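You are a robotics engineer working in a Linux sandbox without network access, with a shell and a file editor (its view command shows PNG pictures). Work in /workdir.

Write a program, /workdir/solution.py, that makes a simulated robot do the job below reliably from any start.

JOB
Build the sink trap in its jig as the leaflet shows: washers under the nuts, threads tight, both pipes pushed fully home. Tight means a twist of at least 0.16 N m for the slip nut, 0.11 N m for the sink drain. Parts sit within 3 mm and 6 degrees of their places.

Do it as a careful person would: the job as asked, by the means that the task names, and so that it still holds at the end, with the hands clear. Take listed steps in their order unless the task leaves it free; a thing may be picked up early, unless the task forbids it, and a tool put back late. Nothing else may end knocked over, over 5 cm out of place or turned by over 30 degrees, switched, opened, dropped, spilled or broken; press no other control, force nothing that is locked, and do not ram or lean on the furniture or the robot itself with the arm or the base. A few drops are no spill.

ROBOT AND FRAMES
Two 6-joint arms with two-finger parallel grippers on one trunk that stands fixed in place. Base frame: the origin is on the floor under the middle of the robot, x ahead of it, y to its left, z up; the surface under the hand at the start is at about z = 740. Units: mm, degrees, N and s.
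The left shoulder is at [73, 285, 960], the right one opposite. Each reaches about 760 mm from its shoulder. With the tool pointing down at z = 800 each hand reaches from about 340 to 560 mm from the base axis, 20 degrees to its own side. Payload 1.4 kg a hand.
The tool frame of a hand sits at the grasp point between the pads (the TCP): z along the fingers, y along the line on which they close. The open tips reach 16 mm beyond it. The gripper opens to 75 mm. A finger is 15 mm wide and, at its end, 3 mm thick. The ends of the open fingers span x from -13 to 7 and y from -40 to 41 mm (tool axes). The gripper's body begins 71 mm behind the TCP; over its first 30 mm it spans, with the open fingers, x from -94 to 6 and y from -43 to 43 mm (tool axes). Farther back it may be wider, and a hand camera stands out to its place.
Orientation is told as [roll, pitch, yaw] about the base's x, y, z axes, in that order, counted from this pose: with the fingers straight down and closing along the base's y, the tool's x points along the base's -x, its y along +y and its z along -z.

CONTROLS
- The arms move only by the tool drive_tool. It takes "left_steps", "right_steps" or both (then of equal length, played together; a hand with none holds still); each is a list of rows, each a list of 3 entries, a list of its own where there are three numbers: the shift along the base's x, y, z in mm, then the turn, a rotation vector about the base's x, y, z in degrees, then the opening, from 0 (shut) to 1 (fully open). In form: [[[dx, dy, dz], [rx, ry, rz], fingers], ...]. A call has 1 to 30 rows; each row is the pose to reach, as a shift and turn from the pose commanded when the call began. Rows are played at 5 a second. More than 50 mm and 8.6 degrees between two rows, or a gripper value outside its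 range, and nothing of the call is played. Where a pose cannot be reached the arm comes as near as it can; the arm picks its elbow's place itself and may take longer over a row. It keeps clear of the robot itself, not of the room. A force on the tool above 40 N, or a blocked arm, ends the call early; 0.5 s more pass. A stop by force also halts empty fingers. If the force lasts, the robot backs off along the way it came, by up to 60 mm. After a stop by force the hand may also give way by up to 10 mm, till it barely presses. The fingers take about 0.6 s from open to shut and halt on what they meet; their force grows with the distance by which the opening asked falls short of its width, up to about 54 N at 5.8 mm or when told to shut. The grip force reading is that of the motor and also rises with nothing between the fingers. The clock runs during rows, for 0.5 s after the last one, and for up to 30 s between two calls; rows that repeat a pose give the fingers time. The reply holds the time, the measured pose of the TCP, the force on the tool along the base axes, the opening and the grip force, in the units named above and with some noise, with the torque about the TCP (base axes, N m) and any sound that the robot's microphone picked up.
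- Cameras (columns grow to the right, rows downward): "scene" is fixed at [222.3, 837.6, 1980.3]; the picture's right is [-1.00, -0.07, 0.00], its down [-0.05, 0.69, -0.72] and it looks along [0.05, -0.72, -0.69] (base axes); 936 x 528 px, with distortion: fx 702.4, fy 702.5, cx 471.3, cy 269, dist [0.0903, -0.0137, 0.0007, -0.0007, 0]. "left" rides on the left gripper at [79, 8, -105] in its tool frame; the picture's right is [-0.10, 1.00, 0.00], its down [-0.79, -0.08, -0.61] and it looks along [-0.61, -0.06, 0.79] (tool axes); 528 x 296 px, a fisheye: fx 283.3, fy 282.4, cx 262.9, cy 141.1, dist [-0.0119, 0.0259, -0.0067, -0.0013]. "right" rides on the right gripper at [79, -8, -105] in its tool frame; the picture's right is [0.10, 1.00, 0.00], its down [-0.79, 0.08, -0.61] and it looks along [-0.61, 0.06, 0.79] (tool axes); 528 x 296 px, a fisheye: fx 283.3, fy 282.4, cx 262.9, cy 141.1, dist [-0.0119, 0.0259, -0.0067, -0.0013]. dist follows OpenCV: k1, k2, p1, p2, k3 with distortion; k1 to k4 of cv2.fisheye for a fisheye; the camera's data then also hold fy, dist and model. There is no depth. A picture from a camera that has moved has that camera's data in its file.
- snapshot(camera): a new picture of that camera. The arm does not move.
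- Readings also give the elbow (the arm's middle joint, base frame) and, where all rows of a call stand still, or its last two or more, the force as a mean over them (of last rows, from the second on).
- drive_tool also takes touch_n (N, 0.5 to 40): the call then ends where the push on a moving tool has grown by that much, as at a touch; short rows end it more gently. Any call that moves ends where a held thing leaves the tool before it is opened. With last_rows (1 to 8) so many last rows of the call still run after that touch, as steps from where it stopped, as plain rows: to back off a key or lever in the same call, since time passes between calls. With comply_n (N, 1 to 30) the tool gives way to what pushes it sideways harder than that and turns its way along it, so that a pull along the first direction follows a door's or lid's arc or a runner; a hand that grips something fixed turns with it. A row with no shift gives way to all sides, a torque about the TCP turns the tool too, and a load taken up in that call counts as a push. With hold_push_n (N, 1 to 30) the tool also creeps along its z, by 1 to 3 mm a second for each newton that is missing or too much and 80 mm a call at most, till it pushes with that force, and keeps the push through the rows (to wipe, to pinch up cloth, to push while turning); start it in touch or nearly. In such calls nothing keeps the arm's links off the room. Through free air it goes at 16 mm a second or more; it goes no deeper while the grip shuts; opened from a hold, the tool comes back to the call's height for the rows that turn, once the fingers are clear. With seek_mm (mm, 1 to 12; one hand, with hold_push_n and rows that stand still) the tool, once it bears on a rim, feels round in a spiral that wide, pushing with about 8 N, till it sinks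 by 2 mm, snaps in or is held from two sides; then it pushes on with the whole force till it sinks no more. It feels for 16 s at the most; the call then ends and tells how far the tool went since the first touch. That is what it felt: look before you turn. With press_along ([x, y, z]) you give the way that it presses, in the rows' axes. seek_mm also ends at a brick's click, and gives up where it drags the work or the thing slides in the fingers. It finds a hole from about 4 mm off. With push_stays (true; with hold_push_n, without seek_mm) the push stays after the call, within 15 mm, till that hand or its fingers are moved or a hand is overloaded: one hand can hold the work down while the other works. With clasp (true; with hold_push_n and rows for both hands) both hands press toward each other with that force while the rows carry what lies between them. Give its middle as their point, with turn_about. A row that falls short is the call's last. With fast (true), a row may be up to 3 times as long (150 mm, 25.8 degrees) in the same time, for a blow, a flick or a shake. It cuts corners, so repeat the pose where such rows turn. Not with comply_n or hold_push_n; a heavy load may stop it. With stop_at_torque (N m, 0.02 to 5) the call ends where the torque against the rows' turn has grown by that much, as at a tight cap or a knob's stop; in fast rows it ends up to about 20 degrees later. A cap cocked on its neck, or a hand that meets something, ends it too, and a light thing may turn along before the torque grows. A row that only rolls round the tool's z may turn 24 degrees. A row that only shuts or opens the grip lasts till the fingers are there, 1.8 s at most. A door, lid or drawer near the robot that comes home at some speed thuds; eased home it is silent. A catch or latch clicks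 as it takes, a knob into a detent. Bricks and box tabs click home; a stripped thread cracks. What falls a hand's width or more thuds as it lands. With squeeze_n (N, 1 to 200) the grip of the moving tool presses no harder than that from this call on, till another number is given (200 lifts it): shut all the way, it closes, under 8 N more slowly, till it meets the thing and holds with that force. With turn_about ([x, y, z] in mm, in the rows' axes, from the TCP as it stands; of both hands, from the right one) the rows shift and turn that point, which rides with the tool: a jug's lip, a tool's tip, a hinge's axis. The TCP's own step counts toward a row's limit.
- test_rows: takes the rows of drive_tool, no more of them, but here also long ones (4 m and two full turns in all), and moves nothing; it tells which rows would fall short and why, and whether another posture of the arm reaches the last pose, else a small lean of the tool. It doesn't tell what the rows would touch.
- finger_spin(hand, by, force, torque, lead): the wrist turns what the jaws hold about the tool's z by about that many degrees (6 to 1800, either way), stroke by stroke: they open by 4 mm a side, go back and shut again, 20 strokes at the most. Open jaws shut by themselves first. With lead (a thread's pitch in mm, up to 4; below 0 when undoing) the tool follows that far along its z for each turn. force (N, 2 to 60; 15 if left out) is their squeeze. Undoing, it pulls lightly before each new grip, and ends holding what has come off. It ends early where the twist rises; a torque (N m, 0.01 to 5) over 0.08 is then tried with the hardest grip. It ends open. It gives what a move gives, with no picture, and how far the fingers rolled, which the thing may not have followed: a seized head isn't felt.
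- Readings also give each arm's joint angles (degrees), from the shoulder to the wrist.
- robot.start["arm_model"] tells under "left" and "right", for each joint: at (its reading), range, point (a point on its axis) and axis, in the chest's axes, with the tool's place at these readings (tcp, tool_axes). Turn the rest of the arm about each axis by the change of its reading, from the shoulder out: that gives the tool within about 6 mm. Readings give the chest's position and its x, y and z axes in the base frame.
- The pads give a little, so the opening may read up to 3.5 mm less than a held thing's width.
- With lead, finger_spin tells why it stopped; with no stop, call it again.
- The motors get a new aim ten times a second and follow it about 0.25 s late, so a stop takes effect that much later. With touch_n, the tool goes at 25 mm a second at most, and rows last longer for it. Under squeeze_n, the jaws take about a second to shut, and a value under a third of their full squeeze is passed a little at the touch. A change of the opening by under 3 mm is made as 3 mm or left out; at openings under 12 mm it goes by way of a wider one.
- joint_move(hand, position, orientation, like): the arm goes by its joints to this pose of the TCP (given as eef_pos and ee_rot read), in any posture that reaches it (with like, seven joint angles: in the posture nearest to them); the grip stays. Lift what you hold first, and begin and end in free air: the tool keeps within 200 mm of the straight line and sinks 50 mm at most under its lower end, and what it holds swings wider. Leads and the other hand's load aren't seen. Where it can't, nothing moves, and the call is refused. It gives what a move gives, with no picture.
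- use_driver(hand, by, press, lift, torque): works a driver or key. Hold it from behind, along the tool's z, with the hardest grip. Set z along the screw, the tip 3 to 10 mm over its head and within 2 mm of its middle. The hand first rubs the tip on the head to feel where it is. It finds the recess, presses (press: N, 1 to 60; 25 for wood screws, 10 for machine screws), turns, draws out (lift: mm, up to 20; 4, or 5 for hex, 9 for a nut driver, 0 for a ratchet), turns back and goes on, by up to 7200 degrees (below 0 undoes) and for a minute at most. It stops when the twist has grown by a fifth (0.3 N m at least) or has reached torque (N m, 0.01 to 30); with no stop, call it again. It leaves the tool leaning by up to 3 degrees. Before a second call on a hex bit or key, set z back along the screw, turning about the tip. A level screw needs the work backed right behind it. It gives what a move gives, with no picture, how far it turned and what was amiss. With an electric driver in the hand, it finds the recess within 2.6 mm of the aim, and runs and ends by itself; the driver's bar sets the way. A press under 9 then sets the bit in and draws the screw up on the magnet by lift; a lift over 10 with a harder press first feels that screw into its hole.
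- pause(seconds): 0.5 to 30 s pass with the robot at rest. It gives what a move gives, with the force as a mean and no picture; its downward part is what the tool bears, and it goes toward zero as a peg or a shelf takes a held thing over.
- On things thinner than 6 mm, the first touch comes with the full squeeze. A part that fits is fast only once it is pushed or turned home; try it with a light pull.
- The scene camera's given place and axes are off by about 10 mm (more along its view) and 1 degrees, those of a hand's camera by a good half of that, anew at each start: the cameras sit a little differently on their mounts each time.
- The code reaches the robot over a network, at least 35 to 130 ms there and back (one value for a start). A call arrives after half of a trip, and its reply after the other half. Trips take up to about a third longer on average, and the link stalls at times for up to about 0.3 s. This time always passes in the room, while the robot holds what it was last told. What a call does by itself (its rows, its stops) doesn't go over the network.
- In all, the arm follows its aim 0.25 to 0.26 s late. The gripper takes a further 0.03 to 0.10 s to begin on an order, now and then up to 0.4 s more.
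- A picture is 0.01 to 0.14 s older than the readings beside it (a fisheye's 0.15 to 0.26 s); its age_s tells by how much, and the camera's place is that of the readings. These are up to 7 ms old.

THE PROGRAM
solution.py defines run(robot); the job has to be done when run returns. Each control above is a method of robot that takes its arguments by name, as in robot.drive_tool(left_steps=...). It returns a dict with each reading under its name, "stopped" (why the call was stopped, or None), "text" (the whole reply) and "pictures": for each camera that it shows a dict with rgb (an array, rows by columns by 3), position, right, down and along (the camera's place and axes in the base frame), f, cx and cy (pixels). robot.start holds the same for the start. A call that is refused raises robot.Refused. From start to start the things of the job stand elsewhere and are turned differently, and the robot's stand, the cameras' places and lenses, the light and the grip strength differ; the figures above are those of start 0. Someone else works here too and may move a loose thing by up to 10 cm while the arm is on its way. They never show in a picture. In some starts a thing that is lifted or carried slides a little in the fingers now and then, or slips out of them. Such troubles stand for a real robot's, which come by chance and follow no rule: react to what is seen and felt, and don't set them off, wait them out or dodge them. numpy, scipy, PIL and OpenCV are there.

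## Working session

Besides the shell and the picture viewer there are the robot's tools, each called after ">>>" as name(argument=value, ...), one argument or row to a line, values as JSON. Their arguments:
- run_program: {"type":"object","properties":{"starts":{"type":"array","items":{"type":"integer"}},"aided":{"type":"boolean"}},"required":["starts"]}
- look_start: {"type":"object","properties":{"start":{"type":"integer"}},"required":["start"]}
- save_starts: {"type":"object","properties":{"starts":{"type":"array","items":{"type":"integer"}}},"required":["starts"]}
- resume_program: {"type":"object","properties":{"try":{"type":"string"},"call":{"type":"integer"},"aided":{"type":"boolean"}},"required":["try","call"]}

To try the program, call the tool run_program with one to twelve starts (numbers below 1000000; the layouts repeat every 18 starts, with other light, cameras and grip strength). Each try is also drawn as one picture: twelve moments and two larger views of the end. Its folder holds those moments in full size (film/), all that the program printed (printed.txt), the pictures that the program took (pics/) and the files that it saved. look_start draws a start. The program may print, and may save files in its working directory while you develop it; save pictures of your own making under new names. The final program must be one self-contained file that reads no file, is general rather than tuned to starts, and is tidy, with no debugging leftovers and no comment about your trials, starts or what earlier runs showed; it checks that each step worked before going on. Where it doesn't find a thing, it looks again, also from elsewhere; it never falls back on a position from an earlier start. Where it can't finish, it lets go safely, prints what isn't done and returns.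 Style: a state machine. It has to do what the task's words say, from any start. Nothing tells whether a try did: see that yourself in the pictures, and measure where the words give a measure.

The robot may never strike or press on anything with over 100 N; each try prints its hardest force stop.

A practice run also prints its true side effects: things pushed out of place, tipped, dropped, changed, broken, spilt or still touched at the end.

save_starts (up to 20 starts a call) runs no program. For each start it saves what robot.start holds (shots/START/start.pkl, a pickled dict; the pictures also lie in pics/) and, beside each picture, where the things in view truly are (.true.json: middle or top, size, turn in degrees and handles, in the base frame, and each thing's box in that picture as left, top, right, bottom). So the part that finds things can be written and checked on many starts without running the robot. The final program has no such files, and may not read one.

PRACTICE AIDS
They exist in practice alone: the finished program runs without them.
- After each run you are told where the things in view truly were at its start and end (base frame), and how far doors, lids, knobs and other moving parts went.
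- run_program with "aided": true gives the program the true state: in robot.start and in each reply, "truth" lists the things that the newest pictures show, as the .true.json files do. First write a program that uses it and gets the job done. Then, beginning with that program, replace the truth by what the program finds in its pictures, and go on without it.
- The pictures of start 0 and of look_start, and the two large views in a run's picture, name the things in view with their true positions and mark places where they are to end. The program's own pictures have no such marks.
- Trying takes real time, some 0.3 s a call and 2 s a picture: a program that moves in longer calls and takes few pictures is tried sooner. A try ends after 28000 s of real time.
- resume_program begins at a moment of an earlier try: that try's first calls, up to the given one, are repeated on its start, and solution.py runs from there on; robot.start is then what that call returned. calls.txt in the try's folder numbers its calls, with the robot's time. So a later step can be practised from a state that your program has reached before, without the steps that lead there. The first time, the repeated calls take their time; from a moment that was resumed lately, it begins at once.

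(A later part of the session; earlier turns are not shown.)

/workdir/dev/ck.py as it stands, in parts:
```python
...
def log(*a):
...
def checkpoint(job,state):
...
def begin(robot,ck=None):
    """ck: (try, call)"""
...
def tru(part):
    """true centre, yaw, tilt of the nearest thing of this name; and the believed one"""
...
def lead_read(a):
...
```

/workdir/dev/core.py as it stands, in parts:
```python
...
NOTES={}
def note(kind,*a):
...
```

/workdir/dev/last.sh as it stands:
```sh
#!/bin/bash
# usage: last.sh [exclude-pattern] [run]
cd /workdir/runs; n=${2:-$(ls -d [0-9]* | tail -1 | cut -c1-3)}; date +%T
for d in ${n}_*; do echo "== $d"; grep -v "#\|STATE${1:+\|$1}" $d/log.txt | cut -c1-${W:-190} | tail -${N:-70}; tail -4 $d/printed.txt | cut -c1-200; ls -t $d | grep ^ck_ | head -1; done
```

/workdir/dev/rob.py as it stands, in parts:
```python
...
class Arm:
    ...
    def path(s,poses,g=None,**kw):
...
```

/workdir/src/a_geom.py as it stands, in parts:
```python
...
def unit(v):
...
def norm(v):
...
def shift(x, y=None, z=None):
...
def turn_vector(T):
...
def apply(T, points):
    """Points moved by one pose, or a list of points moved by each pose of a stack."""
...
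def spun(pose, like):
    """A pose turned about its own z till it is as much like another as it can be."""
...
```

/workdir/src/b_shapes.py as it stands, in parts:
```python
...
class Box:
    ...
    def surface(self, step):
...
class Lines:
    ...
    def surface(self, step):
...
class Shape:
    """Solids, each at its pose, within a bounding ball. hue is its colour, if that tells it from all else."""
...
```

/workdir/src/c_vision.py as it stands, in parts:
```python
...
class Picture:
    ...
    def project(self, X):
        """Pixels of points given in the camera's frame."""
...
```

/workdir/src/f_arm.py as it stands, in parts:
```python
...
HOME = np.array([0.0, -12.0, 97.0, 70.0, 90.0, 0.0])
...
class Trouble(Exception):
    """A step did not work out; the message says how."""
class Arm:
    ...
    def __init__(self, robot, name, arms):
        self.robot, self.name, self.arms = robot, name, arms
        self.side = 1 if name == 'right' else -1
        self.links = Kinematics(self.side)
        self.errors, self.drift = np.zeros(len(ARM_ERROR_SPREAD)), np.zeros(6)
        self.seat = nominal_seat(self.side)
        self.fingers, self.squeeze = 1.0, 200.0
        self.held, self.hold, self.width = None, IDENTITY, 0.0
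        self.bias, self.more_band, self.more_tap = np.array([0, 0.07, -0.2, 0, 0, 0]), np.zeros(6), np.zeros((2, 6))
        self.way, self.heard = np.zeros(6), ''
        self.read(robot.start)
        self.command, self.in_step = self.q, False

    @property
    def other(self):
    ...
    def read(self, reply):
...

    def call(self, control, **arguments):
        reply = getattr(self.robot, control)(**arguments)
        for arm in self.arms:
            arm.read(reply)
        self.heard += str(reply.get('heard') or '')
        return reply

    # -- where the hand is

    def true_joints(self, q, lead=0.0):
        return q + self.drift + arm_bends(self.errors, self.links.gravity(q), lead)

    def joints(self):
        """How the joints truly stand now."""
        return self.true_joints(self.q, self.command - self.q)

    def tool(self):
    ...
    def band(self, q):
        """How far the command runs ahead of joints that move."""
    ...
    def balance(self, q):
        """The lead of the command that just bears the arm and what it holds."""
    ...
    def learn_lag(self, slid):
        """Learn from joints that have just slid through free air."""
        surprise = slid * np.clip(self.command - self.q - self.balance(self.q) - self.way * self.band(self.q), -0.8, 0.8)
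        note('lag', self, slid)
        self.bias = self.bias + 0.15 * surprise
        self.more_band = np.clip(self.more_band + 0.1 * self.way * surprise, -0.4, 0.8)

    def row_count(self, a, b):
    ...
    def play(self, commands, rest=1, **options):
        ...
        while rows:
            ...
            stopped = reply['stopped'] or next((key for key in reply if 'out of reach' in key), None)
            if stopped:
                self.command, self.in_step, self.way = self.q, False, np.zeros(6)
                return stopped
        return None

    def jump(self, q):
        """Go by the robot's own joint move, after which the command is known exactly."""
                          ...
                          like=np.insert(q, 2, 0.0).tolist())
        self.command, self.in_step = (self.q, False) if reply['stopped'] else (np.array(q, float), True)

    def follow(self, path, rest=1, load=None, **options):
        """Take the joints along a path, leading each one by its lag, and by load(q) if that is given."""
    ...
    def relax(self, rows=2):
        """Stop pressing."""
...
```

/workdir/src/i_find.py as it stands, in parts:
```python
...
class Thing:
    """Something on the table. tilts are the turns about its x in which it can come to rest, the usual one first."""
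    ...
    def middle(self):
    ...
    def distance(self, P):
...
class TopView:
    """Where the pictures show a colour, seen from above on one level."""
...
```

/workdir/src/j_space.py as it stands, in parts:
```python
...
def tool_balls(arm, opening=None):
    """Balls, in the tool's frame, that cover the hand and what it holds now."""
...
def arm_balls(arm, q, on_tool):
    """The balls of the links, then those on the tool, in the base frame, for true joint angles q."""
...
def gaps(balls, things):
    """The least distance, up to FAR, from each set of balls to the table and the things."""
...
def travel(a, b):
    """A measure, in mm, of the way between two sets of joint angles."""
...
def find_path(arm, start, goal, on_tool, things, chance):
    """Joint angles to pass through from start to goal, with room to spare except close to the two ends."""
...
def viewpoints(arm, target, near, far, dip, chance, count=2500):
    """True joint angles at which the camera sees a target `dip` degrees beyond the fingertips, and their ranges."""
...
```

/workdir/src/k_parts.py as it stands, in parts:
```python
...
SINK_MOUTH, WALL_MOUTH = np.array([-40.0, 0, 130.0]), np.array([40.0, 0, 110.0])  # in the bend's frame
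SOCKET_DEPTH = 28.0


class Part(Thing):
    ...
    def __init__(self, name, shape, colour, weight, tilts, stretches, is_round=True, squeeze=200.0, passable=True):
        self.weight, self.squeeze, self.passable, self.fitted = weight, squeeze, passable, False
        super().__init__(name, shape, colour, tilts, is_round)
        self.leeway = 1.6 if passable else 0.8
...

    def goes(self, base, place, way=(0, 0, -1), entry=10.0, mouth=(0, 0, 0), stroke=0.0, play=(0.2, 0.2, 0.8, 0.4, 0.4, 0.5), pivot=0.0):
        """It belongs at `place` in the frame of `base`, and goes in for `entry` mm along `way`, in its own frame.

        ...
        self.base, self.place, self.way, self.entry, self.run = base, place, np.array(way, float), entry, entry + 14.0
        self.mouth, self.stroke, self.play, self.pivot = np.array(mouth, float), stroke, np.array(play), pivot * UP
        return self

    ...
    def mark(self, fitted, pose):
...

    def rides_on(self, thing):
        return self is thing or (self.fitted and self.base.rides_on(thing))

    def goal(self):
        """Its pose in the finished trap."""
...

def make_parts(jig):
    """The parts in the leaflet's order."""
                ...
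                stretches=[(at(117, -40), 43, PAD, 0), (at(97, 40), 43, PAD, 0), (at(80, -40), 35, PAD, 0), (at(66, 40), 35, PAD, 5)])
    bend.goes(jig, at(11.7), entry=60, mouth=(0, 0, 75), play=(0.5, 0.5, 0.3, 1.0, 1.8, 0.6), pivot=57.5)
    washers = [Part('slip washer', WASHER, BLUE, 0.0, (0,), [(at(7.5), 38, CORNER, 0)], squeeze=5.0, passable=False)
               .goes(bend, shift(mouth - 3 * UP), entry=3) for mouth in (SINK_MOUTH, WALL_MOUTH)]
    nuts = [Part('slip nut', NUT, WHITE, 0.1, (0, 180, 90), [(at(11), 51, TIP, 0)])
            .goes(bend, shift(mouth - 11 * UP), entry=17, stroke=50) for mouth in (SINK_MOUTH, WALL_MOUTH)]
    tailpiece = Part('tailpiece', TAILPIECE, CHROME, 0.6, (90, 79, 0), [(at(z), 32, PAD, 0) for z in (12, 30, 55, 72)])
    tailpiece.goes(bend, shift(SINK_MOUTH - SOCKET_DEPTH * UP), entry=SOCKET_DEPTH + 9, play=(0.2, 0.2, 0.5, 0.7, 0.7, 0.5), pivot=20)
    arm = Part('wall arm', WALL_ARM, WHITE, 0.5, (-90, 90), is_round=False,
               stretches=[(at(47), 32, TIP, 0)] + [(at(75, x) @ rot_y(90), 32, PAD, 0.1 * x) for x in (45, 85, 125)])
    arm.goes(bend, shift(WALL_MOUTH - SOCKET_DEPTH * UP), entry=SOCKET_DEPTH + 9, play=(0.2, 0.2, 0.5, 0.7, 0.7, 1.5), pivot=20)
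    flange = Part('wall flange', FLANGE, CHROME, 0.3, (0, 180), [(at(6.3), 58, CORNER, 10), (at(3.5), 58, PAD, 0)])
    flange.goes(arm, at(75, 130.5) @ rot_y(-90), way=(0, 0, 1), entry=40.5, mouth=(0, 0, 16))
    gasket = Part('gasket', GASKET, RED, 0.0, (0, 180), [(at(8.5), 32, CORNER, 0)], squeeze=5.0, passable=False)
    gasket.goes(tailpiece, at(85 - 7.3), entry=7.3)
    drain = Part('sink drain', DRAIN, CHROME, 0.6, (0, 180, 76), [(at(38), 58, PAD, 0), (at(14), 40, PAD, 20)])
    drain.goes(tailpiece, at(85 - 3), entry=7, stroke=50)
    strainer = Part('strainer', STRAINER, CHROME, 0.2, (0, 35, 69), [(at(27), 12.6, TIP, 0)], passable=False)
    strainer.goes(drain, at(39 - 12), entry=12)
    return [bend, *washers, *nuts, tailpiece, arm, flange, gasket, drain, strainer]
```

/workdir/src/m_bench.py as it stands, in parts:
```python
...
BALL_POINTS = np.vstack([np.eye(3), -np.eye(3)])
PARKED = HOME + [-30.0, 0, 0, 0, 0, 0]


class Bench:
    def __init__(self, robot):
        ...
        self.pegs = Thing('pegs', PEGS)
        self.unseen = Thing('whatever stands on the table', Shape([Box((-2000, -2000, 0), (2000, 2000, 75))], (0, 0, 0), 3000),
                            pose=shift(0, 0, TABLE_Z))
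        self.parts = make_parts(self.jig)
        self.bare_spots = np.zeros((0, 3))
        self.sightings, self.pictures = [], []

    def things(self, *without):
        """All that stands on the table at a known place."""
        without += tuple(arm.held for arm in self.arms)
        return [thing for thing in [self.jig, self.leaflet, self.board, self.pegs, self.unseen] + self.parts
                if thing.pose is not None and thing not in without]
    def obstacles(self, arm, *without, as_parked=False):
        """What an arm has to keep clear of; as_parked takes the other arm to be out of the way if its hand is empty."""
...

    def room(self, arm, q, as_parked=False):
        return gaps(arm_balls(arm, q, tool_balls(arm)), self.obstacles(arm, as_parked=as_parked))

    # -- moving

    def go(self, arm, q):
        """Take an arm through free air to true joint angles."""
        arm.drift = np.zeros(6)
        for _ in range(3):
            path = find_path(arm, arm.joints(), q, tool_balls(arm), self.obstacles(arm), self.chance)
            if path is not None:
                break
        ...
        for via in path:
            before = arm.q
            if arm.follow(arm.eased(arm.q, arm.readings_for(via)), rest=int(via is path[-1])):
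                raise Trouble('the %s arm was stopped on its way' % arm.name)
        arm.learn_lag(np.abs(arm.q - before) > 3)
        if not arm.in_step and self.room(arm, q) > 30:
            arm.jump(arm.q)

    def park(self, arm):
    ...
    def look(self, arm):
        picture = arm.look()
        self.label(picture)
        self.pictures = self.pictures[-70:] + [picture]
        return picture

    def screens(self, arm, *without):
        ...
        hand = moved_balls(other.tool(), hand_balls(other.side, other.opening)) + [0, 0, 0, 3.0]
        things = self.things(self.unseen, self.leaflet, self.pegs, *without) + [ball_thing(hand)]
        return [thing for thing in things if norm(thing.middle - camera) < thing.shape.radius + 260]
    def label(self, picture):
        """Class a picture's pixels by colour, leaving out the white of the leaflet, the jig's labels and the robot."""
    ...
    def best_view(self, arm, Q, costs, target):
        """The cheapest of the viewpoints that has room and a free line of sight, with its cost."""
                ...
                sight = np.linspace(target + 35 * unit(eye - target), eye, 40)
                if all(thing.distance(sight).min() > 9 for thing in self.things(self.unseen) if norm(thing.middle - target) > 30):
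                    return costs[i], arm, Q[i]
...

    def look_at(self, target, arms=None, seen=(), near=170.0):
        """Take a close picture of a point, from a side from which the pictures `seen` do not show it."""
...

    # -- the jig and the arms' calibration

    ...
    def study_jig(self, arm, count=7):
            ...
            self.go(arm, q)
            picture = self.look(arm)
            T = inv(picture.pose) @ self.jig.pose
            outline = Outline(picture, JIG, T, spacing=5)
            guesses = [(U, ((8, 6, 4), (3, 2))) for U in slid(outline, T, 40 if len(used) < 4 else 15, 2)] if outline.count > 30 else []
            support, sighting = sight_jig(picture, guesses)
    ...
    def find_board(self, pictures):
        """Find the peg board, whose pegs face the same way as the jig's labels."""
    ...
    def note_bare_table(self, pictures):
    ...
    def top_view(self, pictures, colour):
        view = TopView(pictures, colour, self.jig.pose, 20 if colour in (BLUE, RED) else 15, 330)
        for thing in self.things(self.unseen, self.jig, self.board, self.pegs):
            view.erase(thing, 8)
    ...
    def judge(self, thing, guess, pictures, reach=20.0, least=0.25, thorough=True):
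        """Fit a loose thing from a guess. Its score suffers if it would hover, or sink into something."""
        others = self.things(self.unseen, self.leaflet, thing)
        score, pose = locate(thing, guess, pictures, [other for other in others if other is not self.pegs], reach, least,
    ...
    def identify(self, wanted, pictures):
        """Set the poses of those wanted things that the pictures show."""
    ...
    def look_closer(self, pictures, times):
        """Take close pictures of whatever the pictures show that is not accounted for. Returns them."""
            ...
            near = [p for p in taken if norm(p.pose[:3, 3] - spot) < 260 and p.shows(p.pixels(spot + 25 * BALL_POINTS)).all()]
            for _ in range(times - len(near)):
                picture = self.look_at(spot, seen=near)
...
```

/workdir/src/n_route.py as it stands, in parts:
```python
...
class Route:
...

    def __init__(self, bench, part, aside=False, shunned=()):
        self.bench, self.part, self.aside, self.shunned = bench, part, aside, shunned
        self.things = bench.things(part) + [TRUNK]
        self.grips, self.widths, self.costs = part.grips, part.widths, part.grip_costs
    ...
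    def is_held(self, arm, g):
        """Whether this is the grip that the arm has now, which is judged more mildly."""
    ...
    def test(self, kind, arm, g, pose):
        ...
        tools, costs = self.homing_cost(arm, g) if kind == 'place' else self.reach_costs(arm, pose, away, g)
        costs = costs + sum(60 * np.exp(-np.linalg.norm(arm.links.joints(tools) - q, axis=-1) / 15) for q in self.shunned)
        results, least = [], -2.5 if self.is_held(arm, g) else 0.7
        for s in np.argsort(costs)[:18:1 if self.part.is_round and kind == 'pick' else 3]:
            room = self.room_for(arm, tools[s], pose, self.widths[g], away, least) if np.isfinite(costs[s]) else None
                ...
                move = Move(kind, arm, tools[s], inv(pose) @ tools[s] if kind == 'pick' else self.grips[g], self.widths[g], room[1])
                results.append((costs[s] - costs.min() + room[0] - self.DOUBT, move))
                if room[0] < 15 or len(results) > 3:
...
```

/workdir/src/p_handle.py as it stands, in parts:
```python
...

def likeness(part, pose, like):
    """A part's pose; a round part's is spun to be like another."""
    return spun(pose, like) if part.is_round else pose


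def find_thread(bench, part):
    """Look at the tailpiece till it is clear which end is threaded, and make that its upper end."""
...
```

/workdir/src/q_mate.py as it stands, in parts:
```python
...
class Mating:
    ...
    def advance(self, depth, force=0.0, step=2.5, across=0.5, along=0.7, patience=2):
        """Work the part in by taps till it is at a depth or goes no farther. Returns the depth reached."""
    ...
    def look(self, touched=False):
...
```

>>> resume_program(
  try="052_start3",
  call=1032,
  aided=true,
)

```text
start 3: the program ran to its end; ended at 1794 s after 45 calls; force stops 0; side effects: tr flange is still touched; picture: runs/053_start3/film.png
truly, at the start (base frame, mm): trap bend middle [462.0, 214.0, 760.0], turned -86.0 degrees; slip washer middle [400.0, -109.0, 767.0], turned -110.0 degrees; slip washer middle [375.0, -175.0, 767.0], turned -110.0 degrees; wall flange middle [515.0, 473.0, 748.0], turned 51.0 degrees; tailpiece gasket middle [351.0, -241.0, 767.0], turned -110.0 degrees; drain strainer middle [650.0, -163.0, 757.0], turned -48.0 degrees; slip nut middle [326.0, 272.0, 750.0], turned 149.0 degrees; slip nut middle [370.0, 443.0, 750.0], turned 153.0 degrees; chrome tailpiece middle [613.0, -283.0, 756.0], turned 68.0 degrees; wall arm middle [467.0, -449.0, 756.0], turned -23.0 degrees; sink drain middle [591.0, 356.0, 759.0], turned -114.0 degrees; peg board middle [407.0, -192.0, 757.0], turned -110.0 degrees
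truly, at the end (base frame, mm): trap bend middle [510.0, 25.0, 817.0], turned -90.0 degrees; slip washer middle [508.0, -14.0, 864.0], turned -90.0 degrees; wall flange middle [497.0, -137.0, 913.0], turned -6.0 degrees; tailpiece gasket middle [351.0, -241.0, 767.0], turned -110.0 degrees; drain strainer middle [650.0, -163.0, 757.0], turned -48.0 degrees; slip nut middle [508.0, -14.0, 862.0], turned -6.0 degrees; slip nut middle [508.0, 66.0, 880.0], turned -68.0 degrees; chrome tailpiece middle [507.0, 67.0, 895.0], turned 111.0 degrees; wall arm middle [503.0, -83.0, 882.0], turned -94.0 degrees; sink drain middle [591.0, 356.0, 759.0], turned -114.0 degrees; peg board middle [406.0, -192.0, 757.0], turned -110.0 degrees; trap leaflet middle [768.0, 150.0, 873.0], turned -90.0 degrees
```

```bash
cd /workdir; N=90 dev/last.sh
```

```text
17:37:26
== 053_start3
1032 [  4.47  18.76 146.58 -57.41  45.4  -94.6 ] [[ 1.45  0.53 -0.27  1.46  1.5  -0.22]
 [ 0.02  0.24  0.   -0.16  1.35  0.13]] [ 0.07  0.03 -0.04 -0.08  0.01 -0.08] [ 0.06 -0.16 -0.17  0.14 -0.01 -0.12] [0.25 0.87 0.86 0.64 0.69 0.47]
1033 tap [-1.35  0.    0.   -0.78 -1.29 -0.22] [-0.72  0.03  0.01  0.07 -0.57 -0.41] -44.5 4.0 1.3
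1034 tap [-0.72  0.    0.   -0.88 -0.86  0.  ] [ 0.17 -0.03  0.02 -0.56 -0.1   0.06] -43.0 2.1 1.1
1035 tap [-0.85  0.    0.   -0.36 -0.66  0.2 ] [ 0.17  0.04 -0.1   0.26  0.21 -0.03] -42.3 2.7 1.2
1036 tap [-1.06  0.    0.   -0.47 -1.06  0.  ] [ 0.03 -0.03 -0.   -0.01 -0.13  0.03] -41.7 2.6 1.0
1037 tap [-1.09  0.    0.   -0.41 -0.92  0.  ] [-0.28  0.   -0.01  0.1  -0.19  0.  ] -43.3 2.6 1.1
1038 tap [-0.85  0.    0.   -0.48 -0.8   0.  ] [ 0.07 -0.08  0.04  0.33  0.01 -0.04] -42.9 3.7 1.1
1039 tap [-0.87  0.    0.   -0.73 -0.67  0.  ] [-0.16  0.05 -0.03 -0.21  0.1   0.03] -44.3 2.7 1.2
1040 tap [-0.75  0.    0.   -0.55 -0.87  0.  ] [ 0.1   0.02 -0.03  0.01 -0.05 -0.01] -43.4 2.8 1.1
1041    look depth -43.2 side 1.9 tilt 1.5 F [ 0. -0.  0.] w 56.9
1042 tap [-0.93  0.    0.   -0.35 -1.51  0.75] [ 0.29 -0.05 -0.01  0.18 -0.35  0.71] -40.3 2.6 1.7
1044 tap [-1.17  0.    0.   -0.3  -2.09  0.  ] [-0.2  -0.05  0.06 -0.13 -1.03  0.02] -41.4 1.5 0.6
1045 tap [-1.1   0.    0.    0.   -1.13 -0.92] [-0.49  0.01 -0.02  0.97 -0.74 -0.95] -43.3 4.3 1.2
1046 tap [-0.76  0.    0.   -0.92 -0.64  0.  ] [-0.16  0.1  -0.01 -0.35  0.06  0.05] -44.6 3.4 1.0
1047 tap [-0.64  0.    0.   -0.74 -0.8   0.  ] [-0.19 -0.02 -0.01 -0.09 -0.25 -0.05] -45.4 2.6 1.0
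1048 tap [-0.49  0.    0.   -0.57 -0.61  0.  ] [ 0.05 -0.03 -0.04  0.03 -0.08 -0.04] -44.8 2.3 1.1
1049 tap [-0.54  0.    0.   -0.48 -0.57  0.  ] [ 0.32  0.02 -0.01  0.12  0.38  0.11] -43.4 3.1 1.1
1050    look depth -43.9 side 4.0 tilt 1.2 F [-0. -1.  0.] w 56.9
1050 flange 493 -179 912 y-6 t90 arm 503 -82 884 y-94 t3 bend 510 25 817 y-90 t3
1051 tap [ 0.    0.    0.   -0.99  0.    0.  ] [ 0.87 -0.08 -0.01  0.01  0.93 -0.03] -39.8 4.0 1.4
1052 tap [-0.64  0.    0.   -0.88 -0.61  0.  ] [ 0.4   0.09 -0.04 -0.66  0.51 -0.01] -38.0 2.1 1.4
1053 tap [-0.95  0.    0.   -0.34 -1.08  0.  ] [-0.01 -0.05 -0.02  0.11  0.1  -0.06] -38.2 2.0 1.4
1054 tap [-0.94  0.    0.   -0.32 -1.16  0.  ] [-0.13  0.   -0.02  0.23 -0.5  -0.01] -38.0 2.7 1.5
1055 tap [-0.89  0.    0.   -0.5  -0.81  0.  ] [ 0.24 -0.01 -0.    0.29  0.42  0.07] -37.3 3.9 1.5
1056 tap [-1.07  0.    0.   -0.77 -1.14  0.  ] [ 0.05 -0.02 -0.02  0.04  0.2  -0.06] -37.4 3.8 1.5
1057 tap [-1.1   0.    0.   -0.73 -1.32  0.  ] [-0.22  0.05 -0.26  0.3  -0.54 -0.02] -37.5 3.4 1.6
1058 tap [-1.08  0.    0.   -0.64 -1.41  0.  ] [-0.31 -0.01 -0.05 -0.03 -0.56  0.02] -38.4 2.6 1.7
1059    look depth -40.5 side 4.7 tilt 1.1 F [-2. -1.  1.] w 56.9
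1060 tap [-0.32  0.    0.   -0.97  0.36 -0.31] [ 0.66 -0.01 -0.42  0.05  2.21 -0.29] -40.7 3.0 1.2
1061 tap [-0.89  0.    0.   -0.29 -2.18  0.  ] [ 0.18 -0.03 -0.27  0.12 -1.11 -0.02] -36.6 0.4 1.2
1062 tap [-1.22  0.    0.    0.   -1.61  0.96] [-0.47 -0.02 -0.22  1.08 -0.11  1.05] -39.8 3.7 0.4
1063 tap [-0.95  0.    0.   -0.51 -2.03 -0.49] [-0.    0.05 -0.4   0.37 -0.96 -0.77] -37.3 1.9 1.4
1064 tap [-1.26  0.    0.    0.   -1.98 -0.85] [-0.52  0.02 -0.07  0.1  -1.05 -0.41] -38.6 1.1 2.0
1065 tap [-0.92  0.    0.    0.   -1.27 -0.34] [-0.07 -0.03 -0.14  0.53 -0.53 -0.46] -37.8 1.5 2.5
1066 tap [-0.99  0.    0.    0.   -1.08 -0.96] [-0.41 -0.03  0.05  0.59 -0.38 -1.  ] -40.0 3.0 2.8
1067 tap [-0.59  0.    0.   -0.64 -0.63  0.  ] [-0.03  0.03 -0.06 -0.31  0.01  0.02] -40.2 1.5 2.7
1068    look depth -37.4 side 0.5 tilt 4.5 F [-2. -1. -1.] w 56.9
1069 tap [0.55 0.   0.   0.   0.66 0.44] [ 1.65  0.02 -0.07  0.45  2.17  0.28] -30.3 2.5 4.2
1069    advance 0 depth -30.3 side 2.5 tilt 4.2 F [-1.  0.  0.] w 56.9
1070    look depth -27.1 side 1.5 tilt 3.5 F [-1.  0.  0.] w 56.9
1070 flange 496 -166 913 y-2 t91 arm 503 -83 882 y-94 t2 bend 510 25 817 y-90 t2
1071    advance 0 depth -18.6 side 1.0 tilt 2.4 F [-3.  0. -0.] w 56.9
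1072    look depth -18.8 side 0.5 tilt 3.7 F [-3.  0. -0.] w 56.9
1072 flange 496 -159 913 y-4 t90 arm 503 -83 882 y-94 t2 bend 510 25 817 y-90 t2
1073    advance 0 depth -11.9 side 0.7 tilt 3.5 F [-1. -0.  1.] w 56.9
1074    advance 0 depth -6.9 side 1.3 tilt 5.0 F [-1.  0.  0.] w 56.9
1075    advance 0 depth -1.9 side 0.8 tilt 4.7 F [-1. -1. -0.] w 56.9
1076    advance 0 depth 1.9 side 1.1 tilt 5.6 F [-2.  0. -0.] w 56.9
1077    look depth 1.8 side 1.0 tilt 5.9 F [-2.  0. -0.] w 56.9
1077 flange 497 -137 913 y-6 t90 arm 503 -83 882 y-94 t2 bend 510 25 817 y-90 t2
ck_1077_place.pkl
```

```bash
cd /workdir; python - <<'E'
import numpy as np
np.set_printoptions(precision=2,suppress=True,linewidth=200)
for r in ('050_start3','052_start3'):
    A=np.loadtxt(f'runs/{r}/lag.txt',ndmin=2)
    for a in A: print(r[:3],int(a[0]),a[1],a[2:8].round(0),a[8:14].astype(int),a[14:20])
E
grep -n "joint_move" runs/052_start3/calls.txt | cut -c1-100 | tail
```

```text
050 -1 -1.0 [29. 29. 76. 44. 91. -5.] [ 0  1  0 -1  0  0] [-0.22  1.37 -0.04 -0.39 -0.29 -0.42]
050 -1 -1.0 [-31. -11.  99.  69.  89.  -2.] [-1 -1  1  1  0  0] [ 0.79 -1.15 -1.6   1.1   0.66  1.66]
050 1 -1.0 [-24.  38.  94.  31.  91.  -5.] [ 1  1 -1 -1  0  0] [ 0.33  1.05 -1.32  0.34 -0.06 -0.63]
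050 1 0.5 [  3.  28. 106.  66.  35.  64.] [ 1 -1  1  1 -1  1] [ 0.19 -1.35  0.47  1.3  -1.56 -0.41]
050 -1 -1.0 [ 49.   7. 146. -66.  78.   5.] [ 1  0  1 -1 -1 -1] [ 0.23 -0.34  0.6  -1.36 -0.66 -0.46]
050 1 -1.0 [-29. -12.  97.  68.  91.  -4.] [-1 -1  0 -1  1 -1] [-0.1  -0.66 -0.71 -0.17  1.15 -0.7 ]
050 -1 0.5 [ 43.  27. 122. -46. 116. 104.] [-1  1 -1  1  1  1] [-0.38  1.   -1.39  0.4   0.58  0.99]
052 -1 -1.0 [ 28.  55.  36.  73.  60. -64.] [ 0  1 -1  1 -1  1] [-0.4   0.83  0.02  0.1  -0.63  0.73]
052 -1 -1.0 [-22.  42.  90.  24.  87.  -3.] [-1  1  1 -1 -1  1] [ 0.41  0.26  0.2  -0.22  0.89  0.51]
052 -1 0.3 [ 21. -10. 116.  32.  34.  10.] [ 1 -1  1  1 -1  1] [ 0.08 -1.18  0.89  0.94 -1.19  0.36]
052 1 -1.0 [ 53. -19. 161. -61.  79. -12.] [ 1 -1  1 -1 -1 -1] [ 0.57 -0.98  1.25 -2.01  0.72 -0.91]
052 -1 -1.0 [-29. -12.  97.  69.  89.  -1.] [-1  0 -1  1  1  0] [-0.19 -0.9  -0.6   0.55  0.77  0.75]
052 1 0.3 [ -0.  21. 146. -60.  38. -95.] [ 0  1  0  0 -1 -1] [-0.94  0.84 -0.55 -2.35 -2.1  -0.32]
1:1 1.1 s joint_move
2:2 2.2 s joint_move
796:796 1417.6 s joint_move
955:955 1638.2 s joint_move
```

```bash
cd /workdir; cat > solution.py <<'E'
import sys; sys.path.insert(0,'/workdir/dev')
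from ck import *
def run(robot):
    job,state=begin(robot,('053_start3',1077)); b=job.bench; part=job.part; m=job.m; a=m.arm; bend=b.parts[0]; wa=b.parts[6]
    D=[]
    for k in range(4):
        a.call('pause',seconds=1.0); D.append(lead_read(a)-(a.command-a.q)); log('off',D[-1],'left',lead_read(a.other)-(a.other.command-a.other.q),a.force,a.torque)
    a.command=a.command+np.mean(D,0); a.more_tap[:]=0
    NOTES['tap']=lambda a,c,d:log('tap',c.round(2),d.round(2),(lead_read(a)-(a.command-a.q)).round(1))
    a.relax()
    m.advance(8,0,patience=3); m.look(True); log(tru(part),tru(wa),tru(bend))
    m.advance(14,2,patience=3); m.look(True); log(tru(part),tru(wa),tru(bend))
    m.advance(14,5,patience=2); m.look(True); log(tru(part),tru(wa),tru(bend))
    checkpoint(job,'place')
E
python -c "import ast;ast.parse(open('solution.py').read())"
```

```text
(no output)
```

>>> resume_program(
  try="053_start3",
  call=1077,
  aided=true,
)

```text
start 3: the program ran to its end; ended at 1812 s after 15 calls; force stops 0; side effects: tr flange is still touched; picture: runs/054_start3/film.png
truly, at the start (base frame, mm): trap bend middle [462.0, 214.0, 760.0], turned -86.0 degrees; slip washer middle [400.0, -109.0, 767.0], turned -110.0 degrees; slip washer middle [375.0, -175.0, 767.0], turned -110.0 degrees; wall flange middle [515.0, 473.0, 748.0], turned 51.0 degrees; tailpiece gasket middle [351.0, -241.0, 767.0], turned -110.0 degrees; drain strainer middle [650.0, -163.0, 757.0], turned -48.0 degrees; slip nut middle [326.0, 272.0, 750.0], turned 149.0 degrees; slip nut middle [370.0, 443.0, 750.0], turned 153.0 degrees; chrome tailpiece middle [613.0, -283.0, 756.0], turned 68.0 degrees; wall arm middle [467.0, -449.0, 756.0], turned -23.0 degrees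; sink drain middle [591.0, 356.0, 759.0], turned -114.0 degrees; peg board middle [407.0, -192.0, 757.0], turned -110.0 degrees
truly, at the end (base frame, mm): trap bend middle [509.0, 25.0, 817.0], turned -90.0 degrees; wall flange middle [497.0, -124.0, 915.0], turned -4.0 degrees; tailpiece gasket middle [351.0, -241.0, 767.0], turned -110.0 degrees; drain strainer middle [650.0, -163.0, 757.0], turned -48.0 degrees; slip nut middle [508.0, -13.0, 863.0], turned -6.0 degrees; slip nut middle [507.0, 68.0, 879.0], turned -68.0 degrees; chrome tailpiece middle [507.0, 68.0, 895.0], turned 111.0 degrees; wall arm middle [502.0, -82.0, 884.0], turned -94.0 degrees; sink drain middle [591.0, 356.0, 759.0], turned -114.0 degrees; peg board middle [406.0, -192.0, 757.0], turned -110.0 degrees; trap leaflet middle [768.0, 150.0, 873.0], turned -90.0 degrees
```

```bash
cd /workdir; N=90 dev/last.sh
```

```text
17:41:55
== 054_start3
1078 off [ 0.14  0.22 -0.28 -0.29  2.77  0.19] left [-0.22  0.74 -0.06  0.15 -0.49 -0.44] [-2.4  0.4 -0.2] [ 0.01 -0.08 -0.06]
1079 off [ 0.6   0.09 -0.28 -0.57  1.53  0.06] left [-0.36  0.69 -0.05  0.48  0.36 -0.61] [-1.6 -0.9 -0.4] [ 0.   -0.03 -0.01]
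1080 off [ 0.43  0.34 -0.12  0.58  2.06  0.32] left [-0.23  0.5  -0.41 -0.97 -0.33 -0.63] [-1.6 -0.3  0.2] [ 0.03 -0.08 -0.02]
1081 off [ 0.75  0.54 -0.01  1.16  1.2   0.38] left [-0.16  0.47 -0.11  1.51 -0.66 -0.48] [-1.5 -1.4  0.9] [ 0.   -0.04 -0.01]
1083 tap [ 0.    0.    0.    0.   -0.78 -0.96] [ 0.    0.04  0.01 -0.02 -0.39 -1.23] [-0.1  0.3  0.3  0.3  0.5 -0.3]
1083    advance 0 depth 2.0 side 0.4 tilt 5.7 F [ 0.  0. -0.] w 56.9
1084 tap [ 0.27  0.    0.    0.    0.   -0.53] [ 0.27 -0.02 -0.04  0.09  0.17 -0.92] [-0.1  0.4  0.4  1.2  0.1  0.3]
1084    advance 0 depth 3.6 side 0.2 tilt 5.9 F [1. 0. 0.] w 56.9
1085 tap [0.23 0.   0.   0.   0.   0.07] [ 0.28 -0.01 -0.11  0.11  0.35  0.05] [ 0.3  0.2  0.   0.1 -0.5  0. ]
1085    advance 0 depth 4.9 side 0.2 tilt 6.0 F [-0. -1. -0.] w 56.9
1086 tap [0.24 0.   0.   0.   0.   0.27] [ 0.22  0.01 -0.08  0.08  0.26  0.05] [ 0.2  0.6  0.3  1.6 -0.3  0.4]
1086    advance 0 depth 6.0 side 0.2 tilt 6.1 F [-0. -1.  1.] w 56.9
1087 tap [0.24 0.   0.   0.   0.   0.28] [-0.03  0.01  0.   -0.02  0.1  -0.05] [-0.2  0.3  0.3  0.6  0.3 -0. ]
1087    advance 0 depth 5.5 side 0.5 tilt 6.2 F [0. 0. 0.] w 56.9
1088 tap [0.27 0.   0.   0.   0.   0.42] [ 0.38 -0.02 -0.07  0.02  0.25  0.17] [ 0.3  0.3  0.3  0.7 -0.5  0.1]
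1088    advance 0 depth 7.9 side 0.6 tilt 6.1 F [ 1. -1. -0.] w 56.9
1089    look depth 7.8 side 1.0 tilt 3.4 F [ 1. -1. -0.] w 56.9
1089 flange 497 -131 914 y-4 t91 arm 502 -82 883 y-94 t3 bend 509 25 817 y-90 t3
1090 tap [0.61 0.   0.   0.   1.13 0.  ] [ 1.29  0.02 -0.34  0.05  1.48  0.04] [0.3 0.4 0.2 1.2 1.2 0.2]
1090    advance 2 depth 14.2 side 1.8 tilt 3.8 F [ 0. -1.  0.] w 56.9
1091    look depth 14.2 side 1.9 tilt 2.1 F [ 0. -1.  0.] w 56.9
1091 flange 497 -124 915 y-4 t92 arm 502 -82 883 y-94 t3 bend 509 25 817 y-90 t3
1092    look depth 9.2 side 1.2 tilt 1.1 F [ 0. -1.  0.] w 56.9
1092 flange 497 -124 915 y-4 t92 arm 502 -82 884 y-94 t3 bend 509 25 817 y-90 t3
ck_1092_place.pkl
```

```bash
cd /workdir; grep -n "kind\|hues" src/c_vision.py src/h_calibrate.py; grep -n "def " src/c_vision.py src/b_shapes.py src/h_calibrate.py | cut -c1-170; sed -n '/def paint/,/^$/p;/def support/,/^$/p' src/c_vision.py; mkdir -p bak; cp -r src bak/src_053
```

```text
src/c_vision.py:87:        return cv2.dilate((self.hues == hue).astype(np.float32), cv2.getStructuringElement(cv2.MORPH_ELLIPSE, (5, 5)))
src/h_calibrate.py:13:    kind = np.argmin(np.sum((hue[:, :, None] - HUES) ** 2, -1), -1).astype(np.uint8)
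src/h_calibrate.py:14:    table = light[..., 1][(kind == TABLE) & picture.free]
src/h_calibrate.py:16:    timber = (kind == WOOD) | (kind == BROWN)
src/h_calibrate.py:17:    kind[timber] = np.where(light[timber] - 0.8 * (hue[..., 1][timber] + 0.33) > -0.15, WOOD, BROWN)
src/h_calibrate.py:18:    kind[~picture.free] = UNKNOWN
src/h_calibrate.py:19:    return kind
src/h_calibrate.py:68:    kind = colours(picture)
src/h_calibrate.py:69:    count, labels, stats, _ = cv2.connectedComponentsWithStats((kind == BROWN).astype(np.uint8))
src/h_calibrate.py:73:        if patch.sum() < 700 or np.mean(kind[border] == TABLE) < 0.25 or np.mean(picture.free[border]) < 0.75:
src/c_vision.py:8:    def __init__(self, data):
src/c_vision.py:22:    def project(self, X):
src/c_vision.py:38:    def pixels(self, P):
src/c_vision.py:41:    def rays(self, uv):
src/c_vision.py:49:    def on_level(self, uv, z):
src/c_vision.py:53:    def shows(self, uv):
src/c_vision.py:57:    def paint(self, image, corners, value):
src/c_vision.py:63:    def gradients(self):
src/c_vision.py:73:    def ridges(self):
src/c_vision.py:86:    def close_to(self, hue):
src/c_vision.py:89:    def edge_strength(self, uv, normal):
src/c_vision.py:97:def plane_grid(xs, ys, z):
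src/c_vision.py:102:def sample(image, uv):
src/c_vision.py:111:    def __init__(self, picture, shape, T, others=(), spacing=3.0, mask=True):
src/c_vision.py:130:    def projected(self, T):
src/c_vision.py:135:    def match_at(self, T, offsets):
src/c_vision.py:144:    def search(self, T, doubt, chance):
src/c_vision.py:163:    def seek(self, T, reach):
src/c_vision.py:182:    def errors(self, T, scale):
src/c_vision.py:190:    def equations(self, T, scale):
src/c_vision.py:201:    def support(self, T):
src/c_vision.py:210:def linearised(poses_of, x):
src/c_vision.py:216:def sought(poses_of, outlines, doubt, x, chance):
src/c_vision.py:226:def fit(poses_of, outlines, spread, stages, x=None):
src/c_vision.py:250:def pixel_offsets(radius, step):
src/c_vision.py:256:def slid(outline, T, radius, count=1):
src/b_shapes.py:7:def line_edge(a, b, step):
src/b_shapes.py:13:def circle_edge(radius, z, step):
src/b_shapes.py:19:def join_edges(edges):
src/b_shapes.py:25:    def __init__(self, low, high):
src/b_shapes.py:29:    def distance(self, P):
src/b_shapes.py:35:    def surface(self, step):
src/b_shapes.py:40:    def edges(self, eye, step):
src/b_shapes.py:47:    def __init__(self, balls):
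src/b_shapes.py:50:    def distance(self, P):
src/b_shapes.py:57:    def __init__(self, *polylines):
src/b_shapes.py:60:    def distance(self, P):
src/b_shapes.py:63:    def surface(self, step):
src/b_shapes.py:66:    def edges(self, eye, step):
src/b_shapes.py:74:    def __init__(self, profile, rings):
src/b_shapes.py:86:    def distance(self, P):
src/b_shapes.py:92:    def surface(self, step):
src/b_shapes.py:97:    def edges(self, eye, step):
src/b_shapes.py:114:    def __init__(self, bend, radius, sweep):
src/b_shapes.py:117:    def distance(self, P):
src/b_shapes.py:122:    def surface(self, step):
src/b_shapes.py:127:    def edges(self, eye, step):
src/b_shapes.py:145:    def __init__(self, solids, middle, radius, grain=0.8, hue=None):
src/b_shapes.py:150:    def distance(self, P):
src/b_shapes.py:156:    def surface(self, step):
src/b_shapes.py:163:    def edges(self, eye, step):
src/b_shapes.py:173:    def hides(self, P, eye, margin=-0.25):
src/h_calibrate.py:8:def colours(picture):
src/h_calibrate.py:22:def seat_camera(arm, pictures):
src/h_calibrate.py:44:    def __init__(self, picture, T, information):
src/h_calibrate.py:52:def sight_jig(picture, guesses, others=()):
src/h_calibrate.py:66:def search_jig(picture):
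src/h_calibrate.py:88:def calibrate(arms, sightings, jig):
src/h_calibrate.py:94:    def misses(x):
    def paint(self, image, corners, value):
        """Fill the place of a flat face, given in the camera's frame, in an image of this picture's size."""
        rim = np.linspace(corners, np.roll(corners, -1, 0), 7).swapaxes(0, 1).reshape(-1, 3)
        cv2.fillPoly(image, [np.round(self.project(rim)).astype(np.int32)], value)

    def support(self, T):
        """Share of the outline that lies on picture edges."""
        if self.count < 8:
            return 0.0
        self.seek(T, 2)
        error, weight = self.errors(T, 1.5)
        return float(np.mean((np.abs(error) < 1.2) & (weight > 0.1)))
```

```bash
cd /workdir; python - <<'E'
import re
def sub(f,a,b,n=1):
    s=open(f).read(); assert s.count(a)>=1,(f,a); assert n==0 or s.count(a)==n,(f,a,s.count(a)); open(f,'w').write(s.replace(a,b))
f='src/f_arm.py'
sub(f,"""        reply = getattr(self.robot, control)(**arguments)
        for arm in self.arms:
            arm.read(reply)
""","""        try:
            reply = getattr(self.robot, control)(**arguments)
        except self.robot.Refused as refusal:
            raise Trouble('the robot refused a move (%s)' % refusal)
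        for arm in self.arms:
            arm.read(reply)
            if reply['stopped']:
                arm.lose_step()
""")
sub(f,"""    # -- where the hand is
""","""    def lose_step(self):
        \"\"\"After a stop the robot takes the measured pose for the command, which is then known only roughly.\"\"\"
        self.command, self.in_step, self.way = self.q, False, np.zeros(6)

    # -- where the hand is
""")
sub(f,"""            if stopped:
                self.command, self.in_step, self.way = self.q, False, np.zeros(6)
                return stopped""","""            if stopped:
                self.lose_step()
                return stopped""")
sub(f,"""        self.command, self.in_step = (self.q, False) if reply['stopped'] else (np.array(q, float), True)
""","""        if not reply['stopped']:
            self.command, self.in_step, self.way = np.array(q, float), True, np.zeros(6)
""")
sub(f,"""        self.way, self.heard = np.zeros(6), ''
        self.read(robot.start)
        self.command, self.in_step = self.q, False
""","""        self.heard = ''
        self.read(robot.start)
        self.lose_step()
""")
sub(f,"""        surprise = slid * np.clip(self.command - self.q - self.balance(self.q) - self.way * self.band(self.q), -0.8, 0.8)
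        note('lag', self, slid)
        self.bias = self.bias + 0.15 * surprise
        self.more_band = np.clip(self.more_band + 0.1 * self.way * surprise, -0.4, 0.8)
""","""        surprise = slid * (self.command - self.q - self.balance(self.q) - self.way * self.band(self.q))
        note('lag', self, slid)
        if self.in_step:
            self.bias = self.bias + 0.15 * np.clip(surprise, -0.8, 0.8)
            self.more_band = np.clip(self.more_band + 0.1 * self.way * np.clip(surprise, -0.8, 0.8), -0.4, 0.8)
        self.in_step &= norm(surprise) < 2.2
""")

f='src/k_parts.py'
sub(f,"SOCKET_DEPTH = 28.0\n","SOCKET_DEPTH = 28.0\nCRADLED, DROPPED_IN, SCREWED_ON, PUSHED_IN, SLID_ON = range(5)\n")
sub(f,"""        self.weight, self.squeeze, self.passable, self.fitted = weight, squeeze, passable, False
""","""        self.weight, self.squeeze, self.passable = weight, squeeze, passable
        self.fitted = self.fast = self.done = False
        self.last_seen = None
""")
sub(f,"def goes(self, base, place,","def goes(self, how, base, place,")
sub(f,"        self.mouth, self.stroke, self.play, self.pivot = np.array(mouth, float), stroke, np.array(play), pivot * UP\n",
"        self.how, self.mouth, self.stroke, self.play, self.pivot = how, np.array(mouth, float), stroke, np.array(play), pivot * UP\n")
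sub(f,"""    def rides_on(self, thing):
        return self is thing or (self.fitted and self.base.rides_on(thing))

""","""    def lose(self, point):
        self.mark(False, None)
        self.last_seen = np.array([point[0], point[1], TABLE_Z + 20])

    def make_fast(self):
        \"\"\"It has been pushed or screwed home, so all but its spin is known.\"\"\"
        self.local, self.fast, self.play = spun(self.place, self.local), True, self.play * [0.3, 0.3, 0.3, 0.3, 0.3, 1]

    def misfit(self):
        \"\"\"How far it is from its place: along its way in, across that, and in degrees.\"\"\"
        off = inv(likeness(self, self.place, self.local)) @ self.local
        miss = apply(off, self.pivot) - self.pivot
        return miss @ self.way, norm(np.cross(miss, self.way)), norm(turn_vector(off))

""")
sub(f,"bend.goes(jig,","bend.goes(CRADLED, jig,")
sub(f,".goes(bend, shift(mouth - 3 * UP)",".goes(DROPPED_IN, bend, shift(mouth - 3 * UP)")
sub(f,".goes(bend, shift(mouth - 11 * UP)",".goes(SCREWED_ON, bend, shift(mouth - 11 * UP)")
sub(f,"tailpiece.goes(bend,","tailpiece.goes(PUSHED_IN, bend,")
sub(f,"arm.goes(bend,","arm.goes(PUSHED_IN, bend,")
sub(f,"flange.goes(arm,","flange.goes(SLID_ON, arm,")
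sub(f,"gasket.goes(tailpiece,","gasket.goes(DROPPED_IN, tailpiece,")
sub(f,"drain.goes(tailpiece,","drain.goes(SCREWED_ON, tailpiece,")
sub(f,"strainer.goes(drain,","strainer.goes(DROPPED_IN, drain,")
sub(f,"""def make_parts(jig):""","""def likeness(part, pose, like):
    \"\"\"A part's pose; a round part's is spun to be like another.\"\"\"
    return spun(pose, like) if part.is_round else pose


def make_parts(jig):""")
sub('src/p_handle.py',"""def likeness(part, pose, like):
    \"\"\"A part's pose; a round part's is spun to be like another.\"\"\"
    return spun(pose, like) if part.is_round else pose


""","")
sub('src/i_find.py',"""    def rides_on(self, thing):
        return self is thing

""","")

f='src/m_bench.py'
sub(f,"""        self.unseen = Thing('whatever stands on the table', Shape([Box((-2000, -2000, 0), (2000, 2000, 75))], (0, 0, 0), 3000),
                            pose=shift(0, 0, TABLE_Z))
""","")
sub(f,"""PARKED = HOME + [-30.0, 0, 0, 0, 0, 0]
""","""PARKED = HOME + [-30.0, 0, 0, 0, 0, 0]
CLUTTER = Thing('whatever may lie on the table', Shape([Box((-2000, -2000, 0), (2000, 2000, 65))], (0, 0, 0), 3000), pose=shift(0, 0, TABLE_Z))
""")
sub(f,"self.sightings, self.pictures = [], []","self.sightings, self.pictures, self.shunned = [], [], []")
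sub(f,"self.board, self.pegs, self.unseen] + self.parts","self.board, self.pegs] + self.parts")
sub(f,"""    def room(self, arm, q, as_parked=False):
        return gaps(arm_balls(arm, q, tool_balls(arm)), self.obstacles(arm, as_parked=as_parked))
""","""    def room(self, arm, q, as_parked=False):
        return gaps(arm_balls(arm, q, tool_balls(arm)), self.obstacles(arm, as_parked=as_parked) + [CLUTTER])

    def distaste(self, arm, Q):
        \"\"\"A cost for postures like those in which this arm has just had trouble.\"\"\"
        return sum(50 * np.exp(-np.linalg.norm(Q - q, axis=-1) / 20) for hand, q in self.shunned if hand is arm)
""")
sub(f,"""        for _ in range(3):
            path = find_path(arm, arm.joints(), q, tool_balls(arm), self.obstacles(arm), self.chance)
""","""        for clutter in ([CLUTTER], [CLUTTER], [], []):
            path = find_path(arm, arm.joints(), q, tool_balls(arm), self.obstacles(arm) + clutter, self.chance)
""")
sub(f,"""            before = arm.q
            if arm.follow(""","""            self.get_in_step(arm)
            before = arm.q
            if arm.follow(""")
sub(f,"""        if not arm.in_step and self.room(arm, q) > 30:
            arm.jump(arm.q)
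""","""        self.get_in_step(arm)

    def get_in_step(self, arm):
        if not arm.in_step and gaps(arm_balls(arm, arm.joints(), tool_balls(arm)), self.obstacles(arm)) > 12:
            arm.jump(arm.q)
""")
sub(f,"""        self.label(picture)
        self.pictures = self.pictures[-70:] + [picture]
        return picture
""","""        self.label(picture)
        return picture
""")
sub(f,"self.things(self.unseen, self.leaflet, self.pegs, *without)","self.things(self.leaflet, self.pegs, *without)")
sub(f,"for thing in self.things(self.unseen) if norm(thing.middle - target) > 30):","for thing in self.things() if norm(thing.middle - target) > 30):")
s=open(f).read()
a=s.index("    def look_at("); b=s.index("    # -- the jig and the arms' calibration")
s=s[:a]+'''    def aim_at(self, target, seen=(), near=170.0, square_to=(0, 0, 0)):
        """Bring a camera close to a point, away from the camera places `seen`. Returns its arm, or None."""
        options = []
        for arm in self.arms:
            Q, ranges = viewpoints(arm, target, near, near + 280, 8, self.chance)
            sides = unit((arm.links.tool(Q) @ arm.seat)[:, :3, 3] - target)
            costs = ranges + 0.1 * travel(arm.q, Q) + 150 * np.maximum(0.6 - sides[:, 2], 0) + 300 * np.abs(sides @ square_to)
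            for eye in seen:
                costs += 500 * np.maximum(0.55 - np.linalg.norm(sides - unit(eye - target), axis=1), 0)
            options.append(self.best_view(arm, Q, costs, target) if arm.held is None else (np.inf, arm, None))
        _, arm, q = min(options, key=lambda option: option[0])
        if q is None:
            return None
        self.park(arm.other)
        self.go(arm, q)
        return arm

    def look_at(self, target, times, known=(), near=170.0):
        """Take close pictures of a point, from other sides than the known ones, till there are so many."""
        taken = []
        for _ in range(times - len(known)):
            arm = self.aim_at(target, [picture.pose[:3, 3] for picture in [*known, *taken]], near)
            if arm:
                taken.append(self.look(arm))
        return taken

    def sweep(self, look, offset=0.0):
        """Swing each arm over the table, high up. Returns the pictures taken on the way."""
        pictures = []
        for arm in self.arms:
            self.park(arm.other)
            for k, azimuth in enumerate(np.arange(-40 if arm.side < 0 else -100, 61, 20) + offset):
                q = np.array([azimuth, -16, 112, 62, 90, 0.0] if k % 2 else [azimuth, 0, 103, 84, 90, 0.0])
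                if self.room(arm, q) > ROOMY + 5:
                    self.go(arm, q)
                    pictures.append(look(arm))
        return pictures

'''+s[b:]
s=s.replace("""            picture = self.look(arm)
            T = inv(picture.pose) @ self.jig.pose
""","""            picture = self.look(arm)
            self.pictures.append(picture)
            T = inv(picture.pose) @ self.jig.pose
""")
s=s.replace("self.things(self.unseen, self.jig, self.board, self.pegs)","self.things(self.jig, self.board, self.pegs)")
s=s.replace("self.things(self.unseen, self.leaflet, thing)","self.things(self.leaflet, thing)")
a=s.index("            for _ in range(times - len(near)):")
s=s[:a]+'''            taken += self.look_at(spot, times, near)
        return self.without_trap(taken)

    def without_trap(self, pictures):
        """Blank out the white and chrome of what has been built so far."""
        skins = [apply(part.pose, part.shape.surface(8.0)) for part in self.parts if part.fitted]
        for picture in pictures if skins else ():
            covered, points = np.zeros_like(picture.kind), apply(inv(picture.pose), np.vstack(skins))
            for point in points[points[:, 2] > 30]:
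                cv2.circle(covered, np.round(picture.project(point)).astype(int), int(9 * picture.focal[0] / norm(point)) + 2, 1, -1)
            picture.kind[(covered > 0) & (picture.kind == NEUTRAL)] = UNKNOWN
        return pictures

    def forget_moved(self, pictures):
        """Forget the places of loose things that the pictures show to have gone."""
        for thing in self.things(self.jig, self.leaflet, self.pegs, *[part for part in self.parts if part.fitted]):
            view = TopView(pictures, thing.colour, self.jig.pose, thing.middle[2] - TABLE_Z, 330)
            near = np.linalg.norm(view.points - thing.middle, axis=-1) < thing.shape.radius
            under = view.map[near][thing.distance(view.points[near]) < (0 if thing is self.board else 4)]
            note('log', 'still there', thing.name, np.mean(under > -0.3))
            if thing is self.board and np.mean(under > -0.3) < 0.7:
                self.board.pose = self.pegs.pose = None
            elif thing is not self.board and np.mean(under > -0.3) < 0.15:
                thing.lose(thing.middle)

    def take_stock(self, pictures):
        """Find all the things whose places are not known, beginning with these pictures."""
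        self.forget_moved(self.without_trap(pictures))
        if self.board.pose is None:
            self.find_board(pictures)
        self.identify([part for part in self.missing() if part.shape.radius > 60 or part.colour in (BLUE, RED)], pictures)
        pictures = pictures + self.look_closer(pictures, 2)
        self.identify(self.missing(), pictures)
        self.note_bare_table(pictures)

    def missing(self):
        return [part for part in self.parts if part.pose is None]
'''
open(f,'w').write(s)

f='src/n_route.py'
sub(f,"def __init__(self, bench, part, aside=False, shunned=()):\n        self.bench, self.part, self.aside, self.shunned = bench, part, aside, shunned\n        self.things = bench.things(part) + [TRUNK]",
"def __init__(self, bench, part, aside=False, ignoring=()):\n        self.bench, self.part, self.aside = bench, part, aside\n        self.things = bench.things(part, *ignoring) + [TRUNK]")
sub(f,"        costs = costs + sum(60 * np.exp(-np.linalg.norm(arm.links.joints(tools) - q, axis=-1) / 15) for q in self.shunned)\n        results, least = [], -2.5 if self.is_held(arm, g) else 0.7\n",
"        least_cost, costs = costs.min(), costs + self.bench.distaste(arm, arm.links.joints(tools))\n        results, least = [], -2.5 if self.is_held(arm, g) else 0.7\n")
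sub(f,"costs[s] - costs.min() + room[0]","costs[s] - least_cost + room[0]")
E
grep -n "rides_on\|unseen" src/*.py
```

```text
src/r_job.py:33:        bench.unseen.pose, bench.pictures = None, []
```

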